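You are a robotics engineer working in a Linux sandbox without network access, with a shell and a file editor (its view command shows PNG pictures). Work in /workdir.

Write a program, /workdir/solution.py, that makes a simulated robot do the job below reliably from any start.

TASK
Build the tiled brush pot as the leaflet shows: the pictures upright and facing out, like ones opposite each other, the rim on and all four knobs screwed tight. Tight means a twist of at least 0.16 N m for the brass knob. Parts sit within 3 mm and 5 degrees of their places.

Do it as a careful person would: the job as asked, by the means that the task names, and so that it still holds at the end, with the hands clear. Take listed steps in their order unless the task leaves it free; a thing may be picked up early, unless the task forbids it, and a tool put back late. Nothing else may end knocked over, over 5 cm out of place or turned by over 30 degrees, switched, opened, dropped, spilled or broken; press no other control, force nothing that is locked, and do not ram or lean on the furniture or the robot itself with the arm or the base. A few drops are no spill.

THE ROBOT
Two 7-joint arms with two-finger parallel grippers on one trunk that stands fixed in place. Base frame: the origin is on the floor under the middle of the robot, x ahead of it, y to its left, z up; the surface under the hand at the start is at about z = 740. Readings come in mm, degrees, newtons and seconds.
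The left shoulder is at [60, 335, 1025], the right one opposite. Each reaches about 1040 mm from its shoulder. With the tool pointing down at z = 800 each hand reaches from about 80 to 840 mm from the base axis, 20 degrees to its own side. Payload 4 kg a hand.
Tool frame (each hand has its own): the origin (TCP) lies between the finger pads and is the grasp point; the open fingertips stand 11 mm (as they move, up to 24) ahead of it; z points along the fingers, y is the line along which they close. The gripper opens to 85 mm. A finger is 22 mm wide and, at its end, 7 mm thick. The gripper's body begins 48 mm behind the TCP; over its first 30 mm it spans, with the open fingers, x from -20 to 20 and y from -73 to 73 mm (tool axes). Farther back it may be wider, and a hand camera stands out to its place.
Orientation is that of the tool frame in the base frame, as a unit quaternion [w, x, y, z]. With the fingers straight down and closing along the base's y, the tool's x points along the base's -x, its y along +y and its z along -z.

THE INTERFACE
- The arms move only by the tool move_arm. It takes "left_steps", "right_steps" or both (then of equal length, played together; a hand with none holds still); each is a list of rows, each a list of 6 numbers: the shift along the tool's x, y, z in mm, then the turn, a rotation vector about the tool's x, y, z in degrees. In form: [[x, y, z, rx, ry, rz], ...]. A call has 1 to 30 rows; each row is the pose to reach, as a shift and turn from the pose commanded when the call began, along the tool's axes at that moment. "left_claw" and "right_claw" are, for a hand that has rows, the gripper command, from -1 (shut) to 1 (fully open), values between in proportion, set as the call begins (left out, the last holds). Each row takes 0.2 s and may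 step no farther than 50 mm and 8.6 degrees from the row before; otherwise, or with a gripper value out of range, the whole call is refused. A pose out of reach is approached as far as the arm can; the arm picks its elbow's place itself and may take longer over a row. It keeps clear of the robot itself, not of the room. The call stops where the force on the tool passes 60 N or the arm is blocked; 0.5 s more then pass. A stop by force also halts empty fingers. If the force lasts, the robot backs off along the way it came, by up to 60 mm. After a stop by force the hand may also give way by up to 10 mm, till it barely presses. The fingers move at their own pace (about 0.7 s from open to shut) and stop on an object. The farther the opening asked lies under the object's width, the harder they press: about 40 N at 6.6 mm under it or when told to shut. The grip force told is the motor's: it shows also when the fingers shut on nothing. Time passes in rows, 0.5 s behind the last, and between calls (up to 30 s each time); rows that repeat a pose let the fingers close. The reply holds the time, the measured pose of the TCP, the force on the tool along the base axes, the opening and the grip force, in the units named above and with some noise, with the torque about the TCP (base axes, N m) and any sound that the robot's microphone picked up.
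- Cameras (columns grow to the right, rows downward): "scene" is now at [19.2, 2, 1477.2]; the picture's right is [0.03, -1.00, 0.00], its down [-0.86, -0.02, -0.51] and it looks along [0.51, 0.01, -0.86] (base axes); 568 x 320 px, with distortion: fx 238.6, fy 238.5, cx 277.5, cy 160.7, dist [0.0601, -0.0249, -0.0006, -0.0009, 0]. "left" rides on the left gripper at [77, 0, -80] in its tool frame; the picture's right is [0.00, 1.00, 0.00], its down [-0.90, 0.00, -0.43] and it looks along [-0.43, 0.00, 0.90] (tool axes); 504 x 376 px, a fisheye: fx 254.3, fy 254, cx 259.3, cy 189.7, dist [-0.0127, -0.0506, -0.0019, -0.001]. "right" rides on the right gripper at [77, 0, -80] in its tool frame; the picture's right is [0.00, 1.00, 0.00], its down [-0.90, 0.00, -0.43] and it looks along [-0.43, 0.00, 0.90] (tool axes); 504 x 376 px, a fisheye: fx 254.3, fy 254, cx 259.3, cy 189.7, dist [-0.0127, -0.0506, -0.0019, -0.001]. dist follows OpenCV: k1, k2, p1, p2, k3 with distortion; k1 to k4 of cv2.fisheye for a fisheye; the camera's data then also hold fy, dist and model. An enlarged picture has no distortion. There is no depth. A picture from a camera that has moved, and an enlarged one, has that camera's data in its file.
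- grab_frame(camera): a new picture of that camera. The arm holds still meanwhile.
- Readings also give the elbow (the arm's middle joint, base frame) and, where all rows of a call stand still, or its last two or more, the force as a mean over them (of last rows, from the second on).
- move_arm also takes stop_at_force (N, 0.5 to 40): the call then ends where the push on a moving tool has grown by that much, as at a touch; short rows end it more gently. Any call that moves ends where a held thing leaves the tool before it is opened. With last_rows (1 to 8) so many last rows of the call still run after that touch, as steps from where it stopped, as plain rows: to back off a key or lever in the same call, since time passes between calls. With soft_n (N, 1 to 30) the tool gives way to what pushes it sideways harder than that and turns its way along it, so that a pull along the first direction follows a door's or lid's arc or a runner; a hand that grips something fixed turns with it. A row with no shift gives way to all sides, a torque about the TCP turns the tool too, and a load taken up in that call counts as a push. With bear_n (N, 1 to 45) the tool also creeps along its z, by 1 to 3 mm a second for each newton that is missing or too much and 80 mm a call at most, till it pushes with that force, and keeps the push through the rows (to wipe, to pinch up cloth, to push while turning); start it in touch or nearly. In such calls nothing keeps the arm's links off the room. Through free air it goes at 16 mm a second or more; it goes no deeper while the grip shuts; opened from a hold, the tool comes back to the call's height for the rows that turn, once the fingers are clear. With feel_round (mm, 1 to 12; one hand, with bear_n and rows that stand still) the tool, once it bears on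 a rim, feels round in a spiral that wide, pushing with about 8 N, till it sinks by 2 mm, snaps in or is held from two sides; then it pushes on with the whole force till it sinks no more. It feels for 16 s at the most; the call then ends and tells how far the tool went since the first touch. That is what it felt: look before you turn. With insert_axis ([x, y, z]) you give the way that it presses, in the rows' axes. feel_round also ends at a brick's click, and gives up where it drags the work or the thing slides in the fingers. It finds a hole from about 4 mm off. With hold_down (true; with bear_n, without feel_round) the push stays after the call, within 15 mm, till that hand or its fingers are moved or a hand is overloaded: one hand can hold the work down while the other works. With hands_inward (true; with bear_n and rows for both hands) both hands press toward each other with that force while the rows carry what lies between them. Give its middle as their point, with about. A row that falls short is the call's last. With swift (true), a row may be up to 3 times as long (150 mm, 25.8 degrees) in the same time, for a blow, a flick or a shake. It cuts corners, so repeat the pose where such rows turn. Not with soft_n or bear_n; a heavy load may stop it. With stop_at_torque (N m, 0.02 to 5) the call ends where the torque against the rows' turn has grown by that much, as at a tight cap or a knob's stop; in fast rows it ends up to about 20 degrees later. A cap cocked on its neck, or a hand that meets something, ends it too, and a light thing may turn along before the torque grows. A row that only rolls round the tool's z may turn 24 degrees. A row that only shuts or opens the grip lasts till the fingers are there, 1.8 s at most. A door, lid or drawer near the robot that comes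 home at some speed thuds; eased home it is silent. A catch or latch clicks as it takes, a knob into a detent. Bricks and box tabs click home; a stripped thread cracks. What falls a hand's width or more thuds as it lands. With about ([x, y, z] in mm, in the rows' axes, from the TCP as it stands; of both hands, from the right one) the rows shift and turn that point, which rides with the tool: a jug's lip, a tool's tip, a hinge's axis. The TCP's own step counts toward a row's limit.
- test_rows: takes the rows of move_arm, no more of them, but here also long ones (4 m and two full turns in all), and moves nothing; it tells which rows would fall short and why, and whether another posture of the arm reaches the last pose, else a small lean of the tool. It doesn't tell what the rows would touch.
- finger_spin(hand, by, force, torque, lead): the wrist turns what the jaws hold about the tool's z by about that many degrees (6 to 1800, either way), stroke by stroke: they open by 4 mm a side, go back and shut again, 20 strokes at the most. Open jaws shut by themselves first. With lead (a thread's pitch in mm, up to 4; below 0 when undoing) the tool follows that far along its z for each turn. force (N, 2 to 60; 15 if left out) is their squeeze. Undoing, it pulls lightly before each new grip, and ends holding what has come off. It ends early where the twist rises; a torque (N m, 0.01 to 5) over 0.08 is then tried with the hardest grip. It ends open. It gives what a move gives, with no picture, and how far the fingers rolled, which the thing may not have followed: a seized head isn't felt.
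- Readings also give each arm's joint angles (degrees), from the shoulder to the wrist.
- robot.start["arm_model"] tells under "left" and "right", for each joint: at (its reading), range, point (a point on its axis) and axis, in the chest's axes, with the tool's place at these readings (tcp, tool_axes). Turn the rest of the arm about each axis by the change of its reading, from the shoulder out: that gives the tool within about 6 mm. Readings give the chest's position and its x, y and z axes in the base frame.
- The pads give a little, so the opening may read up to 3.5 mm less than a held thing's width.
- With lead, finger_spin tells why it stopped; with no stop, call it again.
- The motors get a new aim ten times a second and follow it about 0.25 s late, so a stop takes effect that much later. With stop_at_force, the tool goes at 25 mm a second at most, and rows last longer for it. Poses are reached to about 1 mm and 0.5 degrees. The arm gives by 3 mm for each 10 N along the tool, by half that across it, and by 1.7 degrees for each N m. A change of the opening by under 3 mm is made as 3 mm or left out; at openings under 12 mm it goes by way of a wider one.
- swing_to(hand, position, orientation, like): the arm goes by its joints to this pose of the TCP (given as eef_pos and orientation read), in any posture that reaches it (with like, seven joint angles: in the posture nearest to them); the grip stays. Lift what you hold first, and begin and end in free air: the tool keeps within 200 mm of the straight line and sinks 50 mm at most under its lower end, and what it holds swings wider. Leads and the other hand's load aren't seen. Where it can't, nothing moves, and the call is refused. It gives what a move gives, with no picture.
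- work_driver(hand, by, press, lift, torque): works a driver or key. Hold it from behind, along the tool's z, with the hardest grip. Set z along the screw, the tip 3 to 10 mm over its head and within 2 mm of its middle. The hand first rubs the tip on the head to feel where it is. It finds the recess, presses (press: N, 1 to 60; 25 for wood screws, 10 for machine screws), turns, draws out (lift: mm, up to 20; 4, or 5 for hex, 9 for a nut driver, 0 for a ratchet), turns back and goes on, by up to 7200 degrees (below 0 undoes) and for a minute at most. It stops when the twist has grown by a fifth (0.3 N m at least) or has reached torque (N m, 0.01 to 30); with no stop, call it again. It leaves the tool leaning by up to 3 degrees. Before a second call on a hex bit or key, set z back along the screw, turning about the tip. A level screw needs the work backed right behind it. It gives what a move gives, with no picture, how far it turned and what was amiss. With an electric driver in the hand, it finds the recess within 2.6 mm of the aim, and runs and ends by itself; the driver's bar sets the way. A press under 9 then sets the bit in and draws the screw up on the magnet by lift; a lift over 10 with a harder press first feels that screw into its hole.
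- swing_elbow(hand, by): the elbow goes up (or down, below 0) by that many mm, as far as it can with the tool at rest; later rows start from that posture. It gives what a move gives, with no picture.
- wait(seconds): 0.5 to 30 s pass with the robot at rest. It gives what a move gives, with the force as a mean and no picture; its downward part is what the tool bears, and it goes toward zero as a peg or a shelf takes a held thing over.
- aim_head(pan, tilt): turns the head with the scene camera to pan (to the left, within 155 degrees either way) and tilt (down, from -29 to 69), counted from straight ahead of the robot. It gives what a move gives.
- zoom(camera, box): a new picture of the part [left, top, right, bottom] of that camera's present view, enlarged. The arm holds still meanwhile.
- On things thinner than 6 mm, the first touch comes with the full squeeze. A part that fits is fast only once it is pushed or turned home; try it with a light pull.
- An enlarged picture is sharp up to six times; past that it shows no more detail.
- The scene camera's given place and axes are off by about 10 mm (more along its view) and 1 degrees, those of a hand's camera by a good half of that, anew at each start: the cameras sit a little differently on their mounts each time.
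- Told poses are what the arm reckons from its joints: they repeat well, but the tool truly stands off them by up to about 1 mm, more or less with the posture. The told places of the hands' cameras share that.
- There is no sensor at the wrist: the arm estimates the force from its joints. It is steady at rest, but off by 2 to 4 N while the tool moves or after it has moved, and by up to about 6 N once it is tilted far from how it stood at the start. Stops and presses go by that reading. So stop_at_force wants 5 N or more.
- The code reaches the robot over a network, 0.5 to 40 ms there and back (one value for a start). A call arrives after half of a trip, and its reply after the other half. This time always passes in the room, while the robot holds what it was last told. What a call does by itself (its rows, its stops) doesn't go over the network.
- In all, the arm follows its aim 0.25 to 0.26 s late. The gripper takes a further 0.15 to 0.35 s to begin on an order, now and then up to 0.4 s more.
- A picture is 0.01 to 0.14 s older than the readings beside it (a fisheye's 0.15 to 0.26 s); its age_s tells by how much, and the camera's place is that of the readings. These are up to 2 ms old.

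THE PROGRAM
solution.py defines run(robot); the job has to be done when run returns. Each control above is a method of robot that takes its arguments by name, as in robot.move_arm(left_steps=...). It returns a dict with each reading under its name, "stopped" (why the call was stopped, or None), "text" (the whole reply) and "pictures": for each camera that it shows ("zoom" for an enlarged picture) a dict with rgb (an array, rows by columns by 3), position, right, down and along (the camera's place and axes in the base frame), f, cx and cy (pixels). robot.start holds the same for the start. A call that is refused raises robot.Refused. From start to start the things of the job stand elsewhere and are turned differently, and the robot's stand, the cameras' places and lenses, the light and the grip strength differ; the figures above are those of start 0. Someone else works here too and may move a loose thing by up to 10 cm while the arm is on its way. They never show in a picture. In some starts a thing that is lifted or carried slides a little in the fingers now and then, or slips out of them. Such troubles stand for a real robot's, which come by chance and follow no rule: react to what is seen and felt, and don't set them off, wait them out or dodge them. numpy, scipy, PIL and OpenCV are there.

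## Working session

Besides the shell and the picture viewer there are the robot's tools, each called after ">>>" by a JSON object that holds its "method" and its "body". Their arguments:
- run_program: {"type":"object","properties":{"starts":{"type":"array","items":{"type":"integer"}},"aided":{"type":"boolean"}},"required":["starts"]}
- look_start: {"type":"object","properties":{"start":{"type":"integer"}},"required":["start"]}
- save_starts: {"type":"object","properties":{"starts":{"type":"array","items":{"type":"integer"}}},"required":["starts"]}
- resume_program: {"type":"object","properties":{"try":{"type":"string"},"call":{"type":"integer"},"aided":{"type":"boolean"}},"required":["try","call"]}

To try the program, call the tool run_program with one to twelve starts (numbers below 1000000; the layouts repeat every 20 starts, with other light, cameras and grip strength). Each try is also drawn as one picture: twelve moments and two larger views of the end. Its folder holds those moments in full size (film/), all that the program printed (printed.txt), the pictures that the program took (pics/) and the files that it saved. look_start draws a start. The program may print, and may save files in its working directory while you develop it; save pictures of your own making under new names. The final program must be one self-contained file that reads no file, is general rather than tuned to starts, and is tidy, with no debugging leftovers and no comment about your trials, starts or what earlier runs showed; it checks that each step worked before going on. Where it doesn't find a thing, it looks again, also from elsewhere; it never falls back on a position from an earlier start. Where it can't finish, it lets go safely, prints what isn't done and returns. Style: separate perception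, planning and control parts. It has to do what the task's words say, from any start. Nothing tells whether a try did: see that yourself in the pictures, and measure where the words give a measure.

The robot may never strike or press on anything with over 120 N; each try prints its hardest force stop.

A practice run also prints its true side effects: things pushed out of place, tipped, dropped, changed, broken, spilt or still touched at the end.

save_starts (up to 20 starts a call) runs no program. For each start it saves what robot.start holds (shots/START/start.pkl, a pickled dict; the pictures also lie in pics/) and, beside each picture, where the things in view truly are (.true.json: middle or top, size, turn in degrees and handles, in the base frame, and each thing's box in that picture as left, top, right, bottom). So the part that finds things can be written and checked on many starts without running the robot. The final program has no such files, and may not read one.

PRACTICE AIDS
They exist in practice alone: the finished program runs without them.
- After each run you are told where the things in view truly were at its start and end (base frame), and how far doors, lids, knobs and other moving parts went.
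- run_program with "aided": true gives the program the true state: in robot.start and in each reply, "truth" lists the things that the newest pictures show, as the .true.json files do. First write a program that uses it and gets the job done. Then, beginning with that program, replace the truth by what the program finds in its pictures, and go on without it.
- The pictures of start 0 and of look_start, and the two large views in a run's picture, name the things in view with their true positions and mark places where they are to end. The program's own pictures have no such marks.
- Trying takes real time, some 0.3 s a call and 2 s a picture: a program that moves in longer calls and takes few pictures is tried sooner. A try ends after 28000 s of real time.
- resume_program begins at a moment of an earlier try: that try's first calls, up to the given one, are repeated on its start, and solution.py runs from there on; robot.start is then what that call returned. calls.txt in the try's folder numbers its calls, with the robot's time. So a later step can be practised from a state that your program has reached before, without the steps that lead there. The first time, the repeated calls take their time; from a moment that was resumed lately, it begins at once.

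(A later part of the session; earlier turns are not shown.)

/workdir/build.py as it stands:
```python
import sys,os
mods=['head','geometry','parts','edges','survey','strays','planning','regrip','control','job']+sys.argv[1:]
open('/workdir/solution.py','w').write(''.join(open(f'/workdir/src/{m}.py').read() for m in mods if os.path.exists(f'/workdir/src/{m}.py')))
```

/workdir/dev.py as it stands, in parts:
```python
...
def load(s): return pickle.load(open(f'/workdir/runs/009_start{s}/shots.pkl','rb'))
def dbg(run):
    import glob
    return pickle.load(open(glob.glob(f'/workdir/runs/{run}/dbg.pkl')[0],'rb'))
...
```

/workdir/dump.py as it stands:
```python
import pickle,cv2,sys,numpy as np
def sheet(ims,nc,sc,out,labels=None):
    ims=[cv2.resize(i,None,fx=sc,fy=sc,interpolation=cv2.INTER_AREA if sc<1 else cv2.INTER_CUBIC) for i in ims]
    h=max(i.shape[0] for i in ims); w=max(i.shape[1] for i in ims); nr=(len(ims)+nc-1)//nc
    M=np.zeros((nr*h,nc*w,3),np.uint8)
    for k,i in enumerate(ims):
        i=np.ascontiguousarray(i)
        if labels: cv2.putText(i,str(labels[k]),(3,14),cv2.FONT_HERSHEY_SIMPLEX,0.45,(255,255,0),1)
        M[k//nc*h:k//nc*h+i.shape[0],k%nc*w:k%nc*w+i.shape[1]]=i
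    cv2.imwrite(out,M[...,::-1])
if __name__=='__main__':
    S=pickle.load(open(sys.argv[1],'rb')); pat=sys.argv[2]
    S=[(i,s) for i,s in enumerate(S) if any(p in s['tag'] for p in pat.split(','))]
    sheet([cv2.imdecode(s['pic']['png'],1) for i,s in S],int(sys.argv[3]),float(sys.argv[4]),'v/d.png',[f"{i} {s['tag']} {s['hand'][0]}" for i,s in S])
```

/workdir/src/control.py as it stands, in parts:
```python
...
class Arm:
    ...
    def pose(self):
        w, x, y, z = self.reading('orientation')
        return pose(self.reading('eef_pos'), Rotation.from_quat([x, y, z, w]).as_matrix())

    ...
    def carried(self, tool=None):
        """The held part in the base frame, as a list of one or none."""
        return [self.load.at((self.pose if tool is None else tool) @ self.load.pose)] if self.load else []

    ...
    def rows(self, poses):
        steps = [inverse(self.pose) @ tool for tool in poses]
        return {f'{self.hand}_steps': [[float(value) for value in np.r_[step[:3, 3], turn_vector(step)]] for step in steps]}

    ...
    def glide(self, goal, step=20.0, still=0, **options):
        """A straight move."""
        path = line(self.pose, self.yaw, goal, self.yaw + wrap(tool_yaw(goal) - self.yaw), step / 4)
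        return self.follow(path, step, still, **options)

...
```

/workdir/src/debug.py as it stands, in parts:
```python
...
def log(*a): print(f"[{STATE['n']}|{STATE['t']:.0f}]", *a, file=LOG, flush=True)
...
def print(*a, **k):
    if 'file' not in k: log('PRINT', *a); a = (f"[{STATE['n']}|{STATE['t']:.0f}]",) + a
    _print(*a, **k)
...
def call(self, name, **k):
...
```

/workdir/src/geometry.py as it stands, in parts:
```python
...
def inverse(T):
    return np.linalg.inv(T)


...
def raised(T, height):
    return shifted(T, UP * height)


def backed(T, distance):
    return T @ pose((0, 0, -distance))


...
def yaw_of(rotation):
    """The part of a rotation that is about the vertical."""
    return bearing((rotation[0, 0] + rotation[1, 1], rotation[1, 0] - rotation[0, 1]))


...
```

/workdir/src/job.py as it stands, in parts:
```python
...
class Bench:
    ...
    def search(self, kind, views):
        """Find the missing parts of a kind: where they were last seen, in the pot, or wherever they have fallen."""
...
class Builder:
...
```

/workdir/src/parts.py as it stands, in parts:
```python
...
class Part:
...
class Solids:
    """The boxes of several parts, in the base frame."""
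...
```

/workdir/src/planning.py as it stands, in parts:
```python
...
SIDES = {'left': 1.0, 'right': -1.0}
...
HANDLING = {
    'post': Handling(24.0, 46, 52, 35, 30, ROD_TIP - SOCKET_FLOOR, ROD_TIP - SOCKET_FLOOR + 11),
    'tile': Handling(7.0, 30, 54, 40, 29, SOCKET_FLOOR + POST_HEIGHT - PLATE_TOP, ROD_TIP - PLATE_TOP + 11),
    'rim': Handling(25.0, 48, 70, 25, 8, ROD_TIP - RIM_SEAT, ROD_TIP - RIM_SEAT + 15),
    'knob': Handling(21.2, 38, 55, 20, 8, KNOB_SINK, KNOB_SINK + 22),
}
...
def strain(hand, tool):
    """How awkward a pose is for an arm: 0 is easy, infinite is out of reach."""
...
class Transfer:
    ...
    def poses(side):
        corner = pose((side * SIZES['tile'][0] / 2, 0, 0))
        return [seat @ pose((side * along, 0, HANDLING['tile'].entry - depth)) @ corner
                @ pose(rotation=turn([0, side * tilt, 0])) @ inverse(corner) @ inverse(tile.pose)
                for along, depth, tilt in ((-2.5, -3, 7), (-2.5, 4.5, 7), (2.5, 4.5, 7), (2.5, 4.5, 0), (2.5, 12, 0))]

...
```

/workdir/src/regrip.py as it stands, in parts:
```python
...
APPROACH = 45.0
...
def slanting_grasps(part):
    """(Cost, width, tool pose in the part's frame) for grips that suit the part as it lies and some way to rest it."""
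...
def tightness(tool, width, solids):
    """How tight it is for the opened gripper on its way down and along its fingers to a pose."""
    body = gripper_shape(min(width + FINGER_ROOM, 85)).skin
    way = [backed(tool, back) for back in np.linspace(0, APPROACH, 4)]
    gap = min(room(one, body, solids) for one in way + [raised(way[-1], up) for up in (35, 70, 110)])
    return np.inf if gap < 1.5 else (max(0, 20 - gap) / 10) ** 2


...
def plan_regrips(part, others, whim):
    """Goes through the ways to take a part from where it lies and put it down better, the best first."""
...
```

View /workdir/runs/026_start21/film.png

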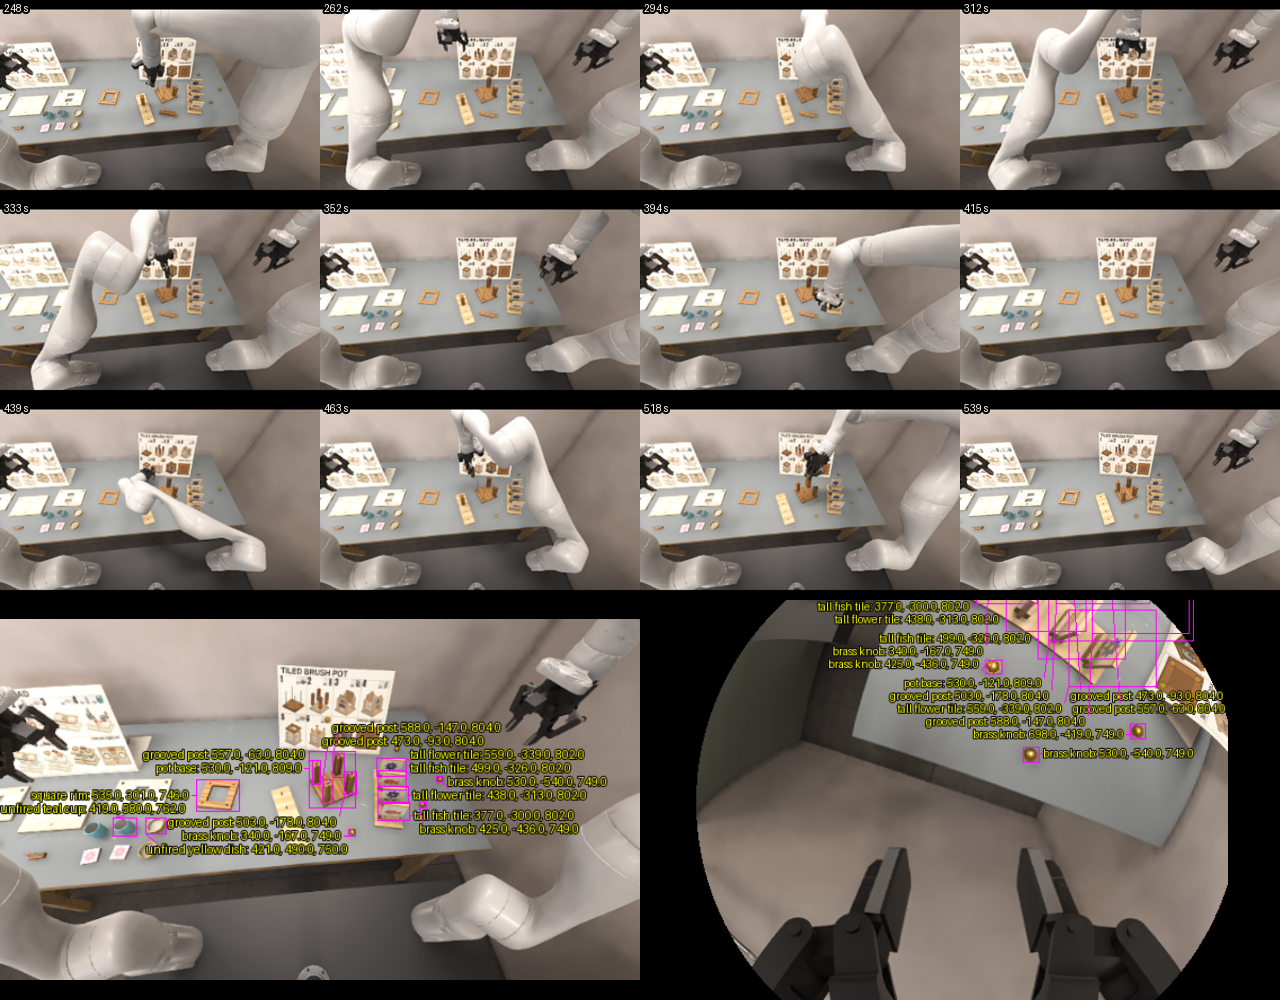

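```bash
cd /workdir && cat > src/exp4.py <<'E'
import random
CHANCE = dict(post=0.2, tile=0.35, rim=0.5, knob=0.35)
SKIP_SCREW = True
FAULT = dict(rnd=None, rows=None, count=0)
_mount = Builder.mount
def mount(self, arm, place, seat):
    rnd = FAULT['rnd'] = FAULT['rnd'] or random.Random(int(abs(self.bench.base.pose[0, 3]) * 1000))
    FAULT['rows'] = rnd.randint(1, 30) if rnd.random() < CHANCE[arm.load.kind] and FAULT['count'] < 5 else None
    try: _mount(self, arm, place, seat)
    finally: FAULT['rows'] = None
Builder.mount = mount
_send = Arm.send
def send(self, poses, **options):
    k = FAULT['rows']
    if k is not None and self.load and not options:
        if k < len(poses):
            FAULT['rows'] = None; FAULT['count'] += 1
            if k > 4: _send(self, poses[:k - 3])
            rest = poses[k - 3:k + 2] if k > 4 else poses[:k + 2]
            rest = [self.pose @ inverse(self.pose) @ p for p in rest]
            log('TAG drop', self.load.kind, self.carried()[0].middle)
            self.link.call('move_arm', **self.rows(rest), **{f'{self.hand}_claw': (HANDLING[self.load.kind].width + 6) / 42.5 - 1})
            self.link.call('move_arm', **self.rows([self.pose] * 3))
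            return _send(self, [self.pose], **{f'{self.hand}_claw': -1.0})
        FAULT['rows'] = k - len(poses)
    return _send(self, poses, **options)
Arm.send = send
if SKIP_SCREW:
    def screw(self, place):
        arm = self.bench.arms[self.bench.active]
        self.knobs[place].tight = True
        if arm.pose[2, 3] < 920: arm.glide(raised(arm.pose, 55))
    Builder.screw = screw
E
python build.py debug exp4
```

```text
(no output)
```

>>> {"method": "run_program", "body": {"starts": [40,43,46,49], "aided": true}}

```text
start 40: the program ran to its end; ended at 634 s after 405 calls; force stops 0; side effects: none; picture: runs/027_start40/film.png
truly, at the start (base frame, mm): pot base middle [454.0, 30.0, 809.0], turned 167.0 degrees; grooved post middle [389.0, 162.0, 804.0], turned -84.0 degrees; tall fish tile middle [431.0, -215.0, 802.0], turned -90.0 degrees; grooved post middle [451.0, 168.0, 804.0], turned 6.0 degrees; tall flower tile middle [493.0, -215.0, 802.0], turned -90.0 degrees; grooved post middle [512.0, 175.0, 804.0], turned -84.0 degrees; tall fish tile middle [555.0, -215.0, 802.0], turned -90.0 degrees; grooved post middle [574.0, 181.0, 804.0], turned -174.0 degrees; tall flower tile middle [617.0, -215.0, 802.0], turned -90.0 degrees; square rim middle [511.0, 336.0, 746.0], turned -172.0 degrees; brass knob middle [580.0, 49.0, 749.0], turned -54.0 degrees; brass knob middle [334.0, -307.0, 749.0], turned -30.0 degrees; brass knob middle [493.0, -431.0, 749.0], turned -72.0 degrees; brass knob middle [482.0, -301.0, 749.0], turned 106.0 degrees; tile rack middle [524.0, -215.0, 759.0], turned -90.0 degrees; peg stand middle [482.0, 172.0, 757.0], turned -84.0 degrees
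truly, at the end (base frame, mm): pot base middle [455.0, 32.0, 809.0], turned 170.0 degrees; grooved post middle [419.0, 84.0, 804.0], turned -100.0 degrees; tall fish tile middle [464.0, 76.0, 807.0], turned 170.0 degrees; grooved post middle [403.0, -4.0, 804.0], turned -10.0 degrees; tall flower tile middle [464.0, -98.0, 777.0], turned -170.0 degrees; grooved post middle [508.0, 69.0, 804.0], turned 169.0 degrees; tall fish tile middle [447.0, -12.0, 807.0], turned -10.0 degrees; grooved post middle [492.0, -20.0, 804.0], turned 80.0 degrees; tall flower tile middle [499.0, 23.0, 807.0], turned 79.0 degrees; square rim middle [511.0, 336.0, 746.0], turned -172.0 degrees; brass knob middle [580.0, 49.0, 749.0], turned -54.0 degrees; brass knob middle [334.0, -307.0, 749.0], turned -30.0 degrees; brass knob middle [493.0, -431.0, 749.0], turned -72.0 degrees; brass knob middle [482.0, -301.0, 749.0], turned 106.0 degrees; unfired yellow dish middle [384.0, 590.0, 750.0], turned -83.0 degrees; unfired yellow dish middle [471.0, 590.0, 750.0], turned -95.0 degrees
[253|375] Looking again: the tile slipped out of the fingers.
[291|435] Looking again: the tile slipped out of the fingers.
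[332|506] Looking again: no tile can be brought to the pot.
[351|540] Looking again: no tile can be brought to the pot.
[369|571] Looking again: no tile can be brought to the pot.
[387|602] Looking again: no tile can be brought to the pot.
[405|634] Looking again: no tile can be brought to the pot.
[405|634] Not done: 1 x flower tile.
[405|634] Not done: 1 x  rim.
[405|634] Not done: 4 x  knob.
end t 633.7 calls 405 pictures 127 cpu 60 MB 463

start 43: the program ran to its end; ended at 1089 s after 700 calls; force stops 0; side effects: none; picture: runs/027_start43/film.png
truly, at the start (base frame, mm): pot base middle [454.0, 84.0, 809.0], turned -89.0 degrees; grooved post middle [447.0, 227.0, 804.0], turned -94.0 degrees; tall fish tile middle [487.0, -241.0, 802.0], turned -86.0 degrees; grooved post middle [509.0, 222.0, 804.0], turned -4.0 degrees; tall flower tile middle [549.0, -236.0, 802.0], turned -86.0 degrees; grooved post middle [571.0, 218.0, 804.0], turned -94.0 degrees; tall fish tile middle [610.0, -231.0, 802.0], turned -86.0 degrees; grooved post middle [633.0, 213.0, 804.0], turned 176.0 degrees; tall flower tile middle [672.0, -226.0, 802.0], turned -86.0 degrees; square rim middle [663.0, 32.0, 746.0], turned 169.0 degrees; brass knob middle [790.0, -243.0, 749.0], turned -178.0 degrees; brass knob middle [421.0, -14.0, 749.0], turned -52.0 degrees; brass knob middle [706.0, -332.0, 749.0], turned -102.0 degrees; brass knob middle [578.0, -104.0, 749.0], turned 175.0 degrees; peg stand middle [540.0, 220.0, 757.0], turned -94.0 degrees; tile rack middle [579.0, -233.0, 759.0], turned -86.0 degrees
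truly, at the end (base frame, mm): pot base middle [451.0, 86.0, 809.0], turned -86.0 degrees; grooved post middle [403.0, 128.0, 804.0], turned -86.0 degrees; tall fish tile middle [407.0, 83.0, 807.0], turned -86.0 degrees; grooved post middle [409.0, 38.0, 804.0], turned 4.0 degrees; tall flower tile middle [454.0, 42.0, 807.0], turned 4.0 degrees; grooved post middle [493.0, 134.0, 804.0], turned -176.0 degrees; tall fish tile middle [496.0, 89.0, 807.0], turned 94.0 degrees; grooved post middle [499.0, 44.0, 804.0], turned 94.0 degrees; tall flower tile middle [449.0, 131.0, 807.0], turned -177.0 degrees; square rim middle [452.0, 87.0, 863.0], turned -176.0 degrees; brass knob middle [500.0, 45.0, 884.0], turned 169.0 degrees; brass knob middle [403.0, 128.0, 884.0], turned -10.0 degrees; brass knob middle [493.0, 134.0, 884.0], turned -76.0 degrees; brass knob middle [410.0, 38.0, 884.0], turned -161.0 degrees; unfired yellow dish middle [434.0, 590.0, 750.0], turned -83.0 degrees; unfired yellow dish middle [521.0, 590.0, 750.0], turned -95.0 degrees
[222|329] Looking again: the tile slipped out of the fingers.
[292|428] Looking again: the tile is not where it was.
[371|565] Looking again: the tile is not where it was.
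[552|843] Looking again: the knob slipped out of the fingers.
[606|940] Looking again: no knob can be brought to the pot.
[624|969] Looking again: no knob can be brought to the pot.
end t 1088.5 calls 700 pictures 191 cpu 94 MB 477

start 46: the program ran to its end; ended at 809 s after 496 calls; force stops 0; side effects: none; picture: runs/027_start46/film.png
truly, at the start (base frame, mm): pot base middle [507.0, 83.0, 809.0], turned 172.0 degrees; grooved post middle [367.0, 316.0, 804.0], turned -122.0 degrees; tall fish tile middle [425.0, -122.0, 802.0], turned -98.0 degrees; grooved post middle [419.0, 283.0, 804.0], turned -32.0 degrees; tall flower tile middle [487.0, -131.0, 802.0], turned -98.0 degrees; grooved post middle [472.0, 250.0, 804.0], turned -122.0 degrees; tall fish tile middle [548.0, -140.0, 802.0], turned -98.0 degrees; grooved post middle [525.0, 218.0, 804.0], turned 148.0 degrees; tall flower tile middle [609.0, -149.0, 802.0], turned -98.0 degrees; square rim middle [655.0, 428.0, 746.0], turned -87.0 degrees; brass knob middle [481.0, -20.0, 749.0], turned -178.0 degrees; brass knob middle [624.0, -325.0, 749.0], turned -12.0 degrees; brass knob middle [680.0, -184.0, 749.0], turned -63.0 degrees; brass knob middle [354.0, -182.0, 749.0], turned 109.0 degrees; tile rack middle [517.0, -135.0, 759.0], turned -98.0 degrees; peg stand middle [446.0, 267.0, 757.0], turned -122.0 degrees
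truly, at the end (base frame, mm): pot base middle [508.0, 82.0, 809.0], turned 174.0 degrees; grooved post middle [558.0, 122.0, 805.0], turned 174.0 degrees; tall fish tile middle [513.0, 127.0, 807.0], turned 173.0 degrees; grooved post middle [458.0, 42.0, 804.0], turned -9.0 degrees; tall flower tile middle [510.0, 90.0, 805.0], turned -36.0 degrees; grooved post middle [468.0, 132.0, 805.0], turned -95.0 degrees; tall fish tile middle [503.0, 37.0, 807.0], turned -6.0 degrees; grooved post middle [548.0, 32.0, 804.0], turned 84.0 degrees; tall flower tile middle [464.0, 86.0, 807.0], turned -96.0 degrees; square rim middle [655.0, 428.0, 746.0], turned -87.0 degrees; brass knob middle [481.0, -20.0, 749.0], turned -178.0 degrees; brass knob middle [624.0, -325.0, 749.0], turned -12.0 degrees; brass knob middle [680.0, -184.0, 749.0], turned -63.0 degrees; brass knob middle [354.0, -182.0, 749.0], turned 109.0 degrees; unfired yellow dish middle [384.0, 640.0, 750.0], turned -83.0 degrees; unfired yellow dish middle [471.0, 640.0, 750.0], turned -95.0 degrees
[229|352] Looking again: the tile slipped out of the fingers.
[314|487] Looking again: the tile is not where it was.
[386|610] Looking again: no tile can be brought to the pot.
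[404|641] Looking again: no tile can be brought to the pot.
[422|674] Looking again: no tile can be brought to the pot.
[440|707] Looking again: no tile can be brought to the pot.
[458|738] Looking again: no tile can be brought to the pot.
[477|773] Looking again: no tile can be brought to the pot.
[496|809] Looking again: no tile can be brought to the pot.
[496|809] Not done: 1 x flower tile.
[496|809] Not done: 1 x  rim.
[496|809] Not done: 4 x  knob.
end t 808.8 calls 496 pictures 160 cpu 89 MB 483

start 49: the program ran to its end; ended at 1325 s after 829 calls; force stops 0; side effects: none; picture: runs/027_start49/film.png
truly, at the start (base frame, mm): pot base middle [540.0, -100.0, 809.0], turned -70.0 degrees; grooved post middle [528.0, 92.0, 804.0], turned -70.0 degrees; tall fish tile middle [433.0, -273.0, 802.0], turned -92.0 degrees; grooved post middle [586.0, 113.0, 804.0], turned 20.0 degrees; tall flower tile middle [495.0, -275.0, 802.0], turned -92.0 degrees; grooved post middle [645.0, 134.0, 804.0], turned -70.0 degrees; tall fish tile middle [557.0, -277.0, 802.0], turned -92.0 degrees; grooved post middle [703.0, 155.0, 804.0], turned -160.0 degrees; tall flower tile middle [619.0, -279.0, 802.0], turned -92.0 degrees; square rim middle [478.0, 340.0, 746.0], turned 13.0 degrees; brass knob middle [455.0, -419.0, 749.0], turned -94.0 degrees; brass knob middle [653.0, -389.0, 749.0], turned -149.0 degrees; brass knob middle [618.0, -471.0, 749.0], turned 42.0 degrees; brass knob middle [386.0, -505.0, 749.0], turned 51.0 degrees; tile rack middle [526.0, -276.0, 759.0], turned -92.0 degrees; peg stand middle [616.0, 123.0, 757.0], turned -70.0 degrees
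truly, at the end (base frame, mm): pot base middle [522.0, -100.0, 809.0], turned -72.0 degrees; grooved post middle [494.0, -157.0, 804.0], turned 19.0 degrees; tall fish tile middle [565.0, -86.0, 807.0], turned 108.0 degrees; grooved post middle [579.0, -129.0, 804.0], turned 108.0 degrees; tall flower tile middle [509.0, -57.0, 807.0], turned -162.0 degrees; grooved post middle [551.0, -43.0, 804.0], turned -162.0 degrees; tall fish tile middle [480.0, -115.0, 807.0], turned -71.0 degrees; grooved post middle [465.0, -71.0, 804.0], turned -72.0 degrees; tall flower tile middle [536.0, -142.0, 807.0], turned 18.0 degrees; square rim middle [522.0, -100.0, 863.0], turned 19.0 degrees; brass knob middle [551.0, -43.0, 884.0], turned -53.0 degrees; brass knob middle [494.0, -157.0, 884.0], turned -123.0 degrees; brass knob middle [803.0, -436.0, 751.0], turned -2.0 degrees; brass knob middle [465.0, -71.0, 884.0], turned 88.0 degrees; unfired yellow dish middle [434.0, 490.0, 750.0], turned -83.0 degrees; unfired teal cup middle [519.0, 580.0, 762.0], turned -95.0 degrees
[315|452] Looking again: the tile does not go into its seat.
[401|583] Looking again: the fingers met something on the way to the rim.
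[444|667] Looking again: the rim slipped out of the fingers.
[525|806] Looking again: the rim slipped out of the fingers.
[590|919] Looking again: the knob slipped out of the fingers.
[692|1075] Looking again: the knob slipped out of the fingers.
[738|1171] Looking again: no knob can be brought to the pot.
[756|1200] Looking again: no knob can be brought to the pot.
[775|1233] Looking again: no knob can be brought to the pot.
[793|1264] Looking again: no knob can be brought to the pot.
[811|1294] Looking again: no knob can be brought to the pot.
[829|1325] Looking again: no knob can be brought to the pot.
[829|1325] Not done: 1 x  knob.
end t 1324.7 calls 829 pictures 231 cpu 132 MB 415
```

```bash
cd /workdir; cat > ev.sh <<'E'
#!/bin/bash
grep -v "fit#" runs/$1/log.txt | grep "TAG\|PRINT\|set_right\|put_down\|REC\|GAP.*False\|> pick\|test_rows\|swing_" | cut -c1-${2:-200}
E
chmod +x ev.sh; for s in 40 43; do echo == $s; ./ev.sh 027_start$s; done
```

```text
== 40
[58|91] > pick ('left', 'post', array([574.1, 181.5, 751.6]), 0, 'tilt', 0)
[83|130] > pick ('left', 'post', array([511.8, 175.4, 752.4]), 1, 'tilt', 0)
[108|166] > pick ('left', 'post', array([388.3, 162.7, 752.4]), 2, 'tilt', 0)
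[133|201] > pick ('left', 'post', array([450.2, 169. , 752.1]), 3, 'tilt', 0)
[156|233] > pick ('right', 'tile', array([ 431.2, -214.5,  752.5]), 1, 'tilt', 0)
[185|280] > pick ('right', 'tile', array([ 554.7, -214.5,  752.3]), 3, 'tilt', 0)
[211|317] > pick ('right', 'tile', array([ 616.8, -214.9,  752.1]), 0, 'tilt', 0)
[240|359] > pick ('right', 'tile', array([ 492.5, -214.4,  752.7]), 2, 'tilt', 0)
[249|369] TAG drop tile [ 491.  -215.5  842.4]
[253|375] PRINT Looking again: the tile slipped out of the fingers.
[276|408] > pick ('right', 'tile', array([ 492. , -214.2,  752.4]), 2, 'tilt', 0)
[287|428] TAG drop tile [ 490.8 -215.7  974.5]
[291|435] PRINT Looking again: the tile slipped out of the fingers.
[330|498] REC tile flower [463.2 -98.3 777.2] tilt 90 [92, 93, 94] | truth ('tall flower tile', [464.0, -98.0, 777.0], 90, -170.0)
[330|498] > set_right tile flower [463.2 -98.3 777.2] tilt 90
[332|506] < set_right False
[332|506] PRINT Looking again: no tile can be brought to the pot.
[349|528] > set_right tile flower [463.2 -98.3 777.2] tilt 90
[351|540]       swing_ l 0 {} [ 420.4  540.4 1084.7] F [-0.7  2.9 -2.5] w 46.0 g 0.0 j [-35  14  -7  82   2  83 138] Mz 0.02  
[351|540] < set_right False
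[351|540] PRINT Looking again: no tile can be brought to the pot.
[368|563] > set_right tile flower [463.2 -98.3 777.2] tilt 90
[369|571] < set_right False
[369|571] PRINT Looking again: no tile can be brought to the pot.
[386|594] > set_right tile flower [463.2 -98.3 777.2] tilt 90
[387|602] < set_right False
[387|602] PRINT Looking again: no tile can be brought to the pot.
[404|624] > set_right tile flower [463.2 -98.3 777.2] tilt 90
[405|634] < set_right False
[405|634] PRINT Looking again: no tile can be brought to the pot.
[405|634] PRINT Not done: 1 x flower tile.
[405|634] PRINT Not done: 1 x  rim.
[405|634] PRINT Not done: 4 x  knob.
== 43
[56|90] > pick ('left', 'post', array([632.6, 212.6, 751.7]), 1, 'tilt', 0)
[81|126] > pick ('left', 'post', array([570.6, 218.2, 752. ]), 2, 'tilt', 0)
[105|161] > pick ('left', 'post', array([508.8, 223. , 751.7]), 0, 'tilt', 0)
[128|193] > pick ('left', 'post', array([446.9, 227.8, 752.1]), 3, 'tilt', 0)
[151|224] > pick ('right', 'tile', array([ 609.8, -230.6,  751.7]), 1, 'tilt', 0)
[180|275] > pick ('right', 'tile', array([ 486. , -239.7,  752. ]), 3, 'tilt', 0)
[209|312] > pick ('right', 'tile', array([ 547.1, -235. ,  752.4]), 2, 'tilt', 0)
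[218|324] TAG drop tile [ 546.4 -236.4  841.2]
[222|329] PRINT Looking again: the tile slipped out of the fingers.
[243|363] > pick ('right', 'tile', array([ 670.8, -226.4,  752. ]), 2, 'tilt', 0)
[268|398] GAP tile False 103.8 1
[288|423] > pick ('right', 'tile', array([ 604. , -237.2,  750.8]), 0, 'tilt', 0)
[292|428] PRINT Looking again: the tile is not where it was.
[330|493] REC tile flower [ 594.1 -234.8  781.8] tilt 89 [92, 93, 94] | truth ('tall flower tile', [596.0, -234.0, 781.0], 90, -88.0)
[330|493] > set_right tile flower [ 594.1 -234.8  781.8] tilt 89
[333|501]    ! test_rows ['right hand would fall short: row 3, 4, 5 (row 3: joint 6 at its end (1 is at the shoulder); short by 85.0 mm and 27.0 degrees; another posture of the arm reaches the last']
[334|501]    ! test_rows ['every row is in reach']
[342|518] > put_down 
[344|518]    ! test_rows ['every row is in reach']
[363|549] REC tile flower [ 545.2 -425.4  743.6] tilt 89 [98, 99, 100] | truth ('tall flower tile', [546.0, -425.0, 743.0], 90, 35.0)
[363|549] < put_down 
[363|549] < set_right True
[363|549] > set_right tile flower [ 545.2 -425.4  743.6] tilt 89
[367|558]    ! test_rows ['right hand would fall short: row 11, 12, 13 (row 11: joint 7 at its end (1 is at the shoulder); short by 4.0 mm and 58.0 degrees; another posture of the arm reaches the l']
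[368|558]    ! test_rows ['every row is in reach']
[371|565] PRINT Looking again: the tile is not where it was.
[391|601]       swing_ l 0 {} [ 420.  540. 1085.] F [0.  0.8 1.7] w 46.0 g 0.0 j [-35  14  -6  82   2  83 138] Mz 0.15  
[410|622] REC None [118, 119, 120] | truth ('tall flower tile', [497.0, -385.0, 743.0], 90, 34.0)
[416|640] REC tile flower [ 495.3 -385.3  743.3] tilt 89 [121, 122, 123] | truth ('tall flower tile', [497.0, -385.0, 743.0], 90, 34.0)
[416|640] > set_right tile flower [ 495.3 -385.3  743.3] tilt 89
[420|650]    ! test_rows ['every row is in reach']
[427|666] > put_down 
[429|666]    ! test_rows ['every row is in reach']
[447|699] REC tile flower [ 486.8 -424.9  790.1] tilt 0 [127, 128, 129] | truth ('tall flower tile', [488.0, -424.0, 790.0], 0, -42.0)
[447|699] < put_down 
[447|699] < set_right True
[447|699] > pick ('right', 'tile', array([ 486.8, -424.8,  740.9]), 0, 'tilt', 0)
[472|736] > pick ('right', 'rim', array([662.6,  32. , 739.4]), 0, 'tilt', 0)
[499|770] > pick ('right', 'knob', array([ 577.3, -105.3,  739.2]), 0, 'tilt', 0)
[520|797] > pick ('right', 'knob', array([ 704.8, -332.8,  739.5]), 2, 'tilt', 0)
[539|824] > pick ('right', 'knob', array([ 788.8, -244.6,  739.7]), 3, 'tilt', 15)
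[548|839] TAG drop knob [ 789.2 -245.1  931.7]
[552|843] PRINT Looking again: the knob slipped out of the fingers.
[563|864]       swing_ r 0 {} [ 420.  -540.  1085.1] F [-0.2  1.2  0.5] w 38.0 g 0.0 j [-36  15  -8  82   2  83 138] Mz -0.23  
[582|902] REC knob None [ 781.4 -154.   748.1] tilt 2 [158, 159, 160] | truth ('brass knob', [783.0, -153.0, 749.0], 0, 165.0)
[582|902] > pick ('right', 'knob', array([420.2, -14. , 738.6]), 3, 'tilt', 15)
[604|933] > set_right knob None [ 781.4 -154.   748.1] tilt 2
[606|940] < set_right False
[606|940] PRINT Looking again: no knob can be brought to the pot.
[623|961] > set_right knob None [ 781.4 -154.   748.1] tilt 2
[624|969] < set_right False
[624|969] PRINT Looking again: no knob can be brought to the pot.
[641|991] > set_right knob None [ 781.4 -154.   748.1] tilt 2
[643|998]    ! test_rows ['every row is in reach']
[651|1012] > put_down 
[653|1012]    ! test_rows ['every row is in reach']
[665|1036]       swing_ r 0 {} [ 420.1 -539.9 1085.5] F [ 1.3  3.1 -0.7] w 30.4 g 0.0 j [-37  14  -9  82   2  83 138] Mz -0.09  
[675|1052] REC knob None [661.7 -40.5 749.4] tilt 1 [184, 185, 186] | truth ('brass knob', [663.0, -40.0, 749.0], 0, 162.0)
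[675|1052] < put_down 
[675|1052] < set_right True
[675|1052] > pick ('right', 'knob', array([661.8, -40.6, 740.1]), 1, 'tilt', 0)
```

```bash
cd /workdir && for s in 46 49; do echo == $s; ./ev.sh 027_start$s; done; cat sv.py
```

```text
== 46
[57|92] > pick ('left', 'post', array([420. , 283. , 752.6]), 3, 'tilt', 0)
[81|128] > pick ('left', 'post', array([525.7, 217.3, 752.5]), 0, 'tilt', 0)
[106|161] > pick ('left', 'post', array([367.5, 315.5, 752.7]), 1, 'tilt', 0)
[132|197] > pick ('left', 'post', array([472.3, 250.6, 753. ]), 2, 'tilt', 0)
[156|232] > pick ('left', 'tile', array([ 426.3, -121.5,  752.5]), 1, 'tilt', 0)
[183|270] > pick ('right', 'tile', array([ 548.8, -140.2,  752.3]), 3, 'tilt', 0)
[213|320] > pick ('left', 'tile', array([ 487.1, -130.8,  752.5]), 0, 'tilt', 0)
[225|347] TAG drop tile [541.3  48.8 974.3]
[229|352] PRINT Looking again: the tile slipped out of the fingers.
[265|408] REC None [72, 73, 74] | truth ('tall flower tile', [505.0, 92.0, 805.0], 18, -35.0)
[271|419] REC None [75, 76, 77] | truth ('tall flower tile', [505.0, 92.0, 805.0], 18, -35.0)
[277|432] REC tile None [ 606.8 -148.2  797.6] tilt 1 [78, 79, 80] | truth ('tall flower tile', [608.0, -149.0, 802.0], 0, -99.0)
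[277|432] > set_right tile None [ 606.8 -148.2  797.6] tilt 1
[280|440]    ! test_rows ['right hand would fall short: row 4, 5 (row 4: joint 6 at its end (1 is at the shoulder); short by 48.0 mm and 13.0 degrees; another posture of the arm reaches the last po']
[281|440]    ! test_rows ['every row is in reach']
[289|457] > put_down 
[291|457]    ! test_rows ['every row is in reach']
[310|482] REC tile flower [ 488.8 -315.   789.7] tilt 0 [84, 85, 86] | truth ('tall flower tile', [491.0, -316.0, 790.0], 0, -117.0)
[310|482] < put_down 
[310|482] < set_right True
[310|482] > pick ('right', 'tile', array([ 611.5, -149.1,  752.1]), 0, 'tilt', 0)
[314|487] PRINT Looking again: the tile is not where it was.
[354|556] REC tile flower [503.   92.2 805.7] tilt 18 [104, 105, 106] | truth ('tall flower tile', [505.0, 92.0, 805.0], 18, -35.0)
[354|556] > set_right tile flower [503.   92.2 805.7] tilt 18
[356|563] < set_right False
[356|563] > pick ('right', 'tile', array([ 488.9, -314.9,  740.4]), 2, 'tilt', 0)
[384|604] > set_right tile flower [503.   92.2 805.7] tilt 18
[386|610] < set_right False
[386|610] PRINT Looking again: no tile can be brought to the pot.
[403|632] > set_right tile flower [503.   92.2 805.7] tilt 18
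[404|641] < set_right False
[404|641] PRINT Looking again: no tile can be brought to the pot.
[421|664] > set_right tile flower [503.   92.2 805.7] tilt 18
[422|674] < set_right False
[422|674] PRINT Looking again: no tile can be brought to the pot.
[439|698] > set_right tile flower [503.   92.2 805.7] tilt 18
[440|707] < set_right False
[440|707] PRINT Looking again: no tile can be brought to the pot.
[457|730] > set_right tile flower [503.   92.2 805.7] tilt 18
[458|738] < set_right False
[458|738] PRINT Looking again: no tile can be brought to the pot.
[468|755]       swing_ r 0 {} [ 420.3 -540.3 1085.1] F [ 0.2  0.2 -1.7] w 30.0 g 0.0 j [-35  14  -7  82   1  83 138] Mz -0.05  
[476|764] > set_right tile flower [503.   92.2 805.7] tilt 18
[477|773] < set_right False
[477|773] PRINT Looking again: no tile can be brought to the pot.
[487|791]       swing_ l 0 {} [ 420.8  539.5 1085. ] F [ 1.  -0.1 -0.6] w 30.0 g 0.0 j [-35  14  -6  82   1  83 138] Mz -0.15  
[495|800] > set_right tile flower [503.   92.2 805.7] tilt 18
[496|809] < set_right False
[496|809] PRINT Looking again: no tile can be brought to the pot.
[496|809] PRINT Not done: 1 x flower tile.
[496|809] PRINT Not done: 1 x  rim.
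[496|809] PRINT Not done: 4 x  knob.
== 49
[3|8]       swing_ r 0 {} [ 420.1 -540.2 1085.3] F [0.5 0.6 0.9] w 85.1 g 0.0 j [-36  14  -8  82   2  83 138] Mz -0.01  
[60|99] > pick ('right', 'post', array([587.1, 112.3, 752.1]), 1, 'tilt', 15)
[83|134] > pick ('right', 'post', array([528.6,  91.3, 752. ]), 0, 'tilt', 0)
[109|171] > pick ('left', 'post', array([645. , 133.2, 752.6]), 2, 'tilt', 0)
[134|212] > pick ('left', 'post', array([703.9, 153.2, 752.4]), 3, 'tilt', 0)
[157|245] > pick ('right', 'tile', array([ 435.5, -272.2,  752.6]), 1, 'tilt', 0)
[188|293] > pick ('right', 'tile', array([ 560.1, -276.9,  752.5]), 3, 'tilt', 0)
[217|333] > pick ('right', 'tile', array([ 622.3, -278.8,  753. ]), 0, 'tilt', 0)
[244|376] > pick ('right', 'tile', array([ 497.4, -274.7,  752.7]), 2, 'tilt', 0)
[261|396] TAG drop tile [524.5 -57.9 913.7]
[267|402] GAP tile False 104.6 1
[314|449] GAP tile False 24.1 5
[315|452] PRINT Looking again: the tile does not go into its seat.
[315|452] > put_down 
[317|452]    ! test_rows ['every row is in reach']
[336|476] REC tile flower [429.5  13.1 790.1] tilt 0 [75, 76, 77] | truth ('tall flower tile', [428.0, 13.0, 790.0], 0, -136.0)
[336|476] < put_down 
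[355|504] > pick ('left', 'tile', array([429.5,  13.1, 740.8]), 2, 'tilt', 0)
[392|569] REC tile flower [508.4 -58.4 807.2] tilt 0 [91, 92, 93] | truth ('tall flower tile', [509.0, -58.0, 807.0], 0, -162.0)
[392|569] > pick ('left', 'rim', array([478.5, 339.3, 740.1]), 0, 'tilt', 0)
[401|583] PRINT Looking again: the fingers met something on the way to the rim.
[430|645] REC rim None [429.2 316.8 746.8] tilt 0 [103, 104, 105] | truth ('square rim', [428.0, 317.0, 746.0], 0, 15.0)
[430|645] > pick ('left', 'rim', array([429.2, 316.8, 740.8]), 0, 'tilt', 0)
[440|662] TAG drop rim [ 502.7 -106.9  920.7]
[444|667] PRINT Looking again: the rim slipped out of the fingers.
[470|719] REC None [116, 117, 118] | truth ('square rim', [503.0, -103.0, 879.0], 15, 19.0)
[478|731] REC rim None [ 503.1 -103.3  878.8] tilt 15 [119, 120, 121] | truth ('square rim', [503.0, -103.0, 879.0], 15, 19.0)
[478|731] > set_right rim None [ 503.1 -103.3  878.8] tilt 15
[481|737]    ! test_rows ['every row is in reach']
[489|751] > put_down 
[491|751]    ! test_rows ['every row is in reach']
[513|790] REC rim None [430.8 234.7 746.7] tilt 0 [125, 126, 127] | truth ('square rim', [430.0, 235.0, 746.0], 0, 57.0)
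[513|790] < put_down 
[513|790] < set_right True
[513|790] > pick ('left', 'rim', array([430.8, 234.7, 740.7]), 0, 'tilt', 0)
[521|800] TAG drop rim [430.2 234.9 771.1]
[525|806] PRINT Looking again: the rim slipped out of the fingers.
[553|860] REC rim None [427.6 232.1 746.6] tilt 0 [138, 139, 140] | truth ('square rim', [427.0, 232.0, 746.0], 0, 57.0)
[553|860] > pick ('left', 'rim', array([427.6, 232.1, 740.6]), 0, 'tilt', 0)
[577|892] > pick ('right', 'knob', array([ 618.3, -472.2,  739.8]), 2, 'tilt', 0)
[590|919] PRINT Looking again: the knob slipped out of the fingers.
[619|971] REC knob None [ 758.2 -480.6  748.7] tilt 1 [156, 157, 158] | truth ('brass knob', [757.0, -481.0, 749.0], 0, 38.0)
[619|971] > pick ('right', 'knob', array([ 456.2, -419.5,  739.9]), 2, 'tilt', 0)
[640|1004] > pick ('right', 'knob', array([ 387.2, -505.3,  739.6]), 3, 'tilt', 0)
[660|1031] > pick ('right', 'knob', array([ 652.5, -389.5,  739.9]), 0, 'tilt', 0)
[679|1056] > pick ('right', 'knob', array([ 758.4, -480.6,  739.5]), 1, 'tilt', 15)
[688|1070] TAG drop knob [ 757.3 -481.1  930.9]
[692|1075] PRINT Looking again: the knob slipped out of the fingers.
[718|1124] REC None [181, 182, 183] | truth ('brass knob', [551.0, -43.0, 884.0], 0, -53.0)
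[736|1159] REC knob None [ 804.9 -435.9  749.8] tilt 46 [188, 189, 190] | truth ('brass knob', [803.0, -436.0, 751.0], 47, -2.0)
[736|1159] > set_right knob None [ 804.9 -435.9  749.8] tilt 46
[738|1171] < set_right False
[738|1171] PRINT Looking again: no knob can be brought to the pot.
[755|1192] > set_right knob None [ 804.9 -435.9  749.8] tilt 46
[756|1200] < set_right False
[756|1200] PRINT Looking again: no knob can be brought to the pot.
[766|1216]       swing_ l 0 {} [ 420.2  540.3 1084.5] F [-1.4 -0.2 -2.9] w 47.9 g 0.0 j [-35  15  -6  82   1  83 138] Mz -0.23  
[774|1225] > set_right knob None [ 804.9 -435.9  749.8] tilt 46
[775|1233] < set_right False
[775|1233] PRINT Looking again: no knob can be brought to the pot.
[792|1255] > set_right knob None [ 804.9 -435.9  749.8] tilt 46
[793|1264] < set_right False
[793|1264] PRINT Looking again: no knob can be brought to the pot.
[810|1287] > set_right knob None [ 804.9 -435.9  749.8] tilt 46
[811|1294] < set_right False
[811|1294] PRINT Looking again: no knob can be brought to the pot.
[828|1317] > set_right knob None [ 804.9 -435.9  749.8] tilt 46
[829|1325] < set_right False
[829|1325] PRINT Looking again: no knob can be brought to the pot.
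[829|1325] PRINT Not done: 1 x  knob.
from dev import *
D=dbg(sys.argv[1]); ims=[]; lab=[]
for a in sys.argv[4:]:
    if a[0]=='f':
        k=int(a[1:]); P,V,_,O,_=dfit(D,k); M=D['fits'][k]['motion']
        ims.append(overlay(V[0],[p.at(M@p.pose) for p in P],O))
    else: ims.append(cv2.imdecode(D['views'][int(a)]['png'],1))
    lab.append(a)
sheet(ims,int(sys.argv[2]),float(sys.argv[3]),'v/d.png',lab)
```

```bash
cd /workdir && cat > t28.py <<'E'
from dev import *
import re,collections
def cases(run):
    D=dbg(run); last=None; out=[]
    for l in open(f'runs/{run}/log.txt'):
        m=re.search(r'fit#(\d+) ',l)
        if m: last=int(m.group(1))
        if ' REC ' in l and 'REC None' not in l:
            f=D['fits'][last]; k,p=f['parts'][0]
            out.append((l[:90],Part(k,f['motion']@p),[Part(*o) for o in f['others']]))
    return out
if __name__=='__main__':
  for run,i in (('027_start40',0),('027_start46',2),('027_start49',6),('027_start43',4)):
    l,part,others=cases(run)[i]; print(run,l,[ (o.kind,o.pose[:2,3].round(),round(yaw_of(o.pose))) for o in others if o.kind in('leaflet','base')])
    t=time.time(); G=list(slanting_grasps(part)); print(len(G),'grasps',time.time()-t)
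    W=Solids([part,*others]); S=Solids(others); c=collections.Counter()
    for cost,w,g in G:
        pick=part.pose@g
        ok=[np.isfinite(strain(h,pick)+strain(h,backed(pick,APPROACH))) for h in SIDES]
        c[(any(ok),np.isfinite(tightness(pick,w,W)),np.isfinite(tightness(pick,w,S)))]+=1
    print('(reach, free incl part, free)',dict(c))
    t=time.time(); print(len(list(itertools.islice(plan_regrips(part,others,lambda:0),3))),time.time()-t)
E
python t28.py; python sv.py 027_start46 3 0.8 72 73 74 104 105 106
```

```text
027_start40 [330|498] REC tile flower [463.2 -98.3 777.2] tilt 90 [92, 93, 94] | truth ('tall flower t [('leaflet', array([736., 114.]), 8), ('base', array([455.,  32.]), 80)]
33 grasps 0.05532217025756836
(reach, free incl part, free) {(True, np.False_, np.False_): 33}
0 0.6527934074401855
027_start46 [354|556] REC tile flower [503.   92.2 805.7] tilt 18 [104, 105, 106] | truth ('tall flowe [('leaflet', array([736., -64.]), 0), ('base', array([508.,  82.]), 83)]
21 grasps 0.06864523887634277
(reach, free incl part, free) {(True, np.False_, np.False_): 21}
0 0.27567005157470703
027_start49 [619|971] REC knob None [ 758.2 -480.6  748.7] tilt 1 [156, 157, 158] | truth ('brass knob [('leaflet', array([ 728., -188.]), -8), ('base', array([ 522., -100.]), 18)]
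96 grasps 0.05896925926208496
(reach, free incl part, free) {(True, np.True_, np.True_): 21, (False, np.True_, np.True_): 22, (False, np.False_, np.False_): 24, (True, np.False_, np.False_): 29}
3 0.9942717552185059
027_start43 [582|902] REC knob None [ 781.4 -154.   748.1] tilt 2 [158, 159, 160] | truth ('brass knob [('leaflet', array([804.,  72.]), -8), ('base', array([451.,  86.]), 4)]
96 grasps 0.05656027793884277
(reach, free incl part, free) {(True, np.False_, np.False_): 33, (False, np.False_, np.False_): 62, (True, np.True_, np.True_): 1}
1 0.4600992202758789
```

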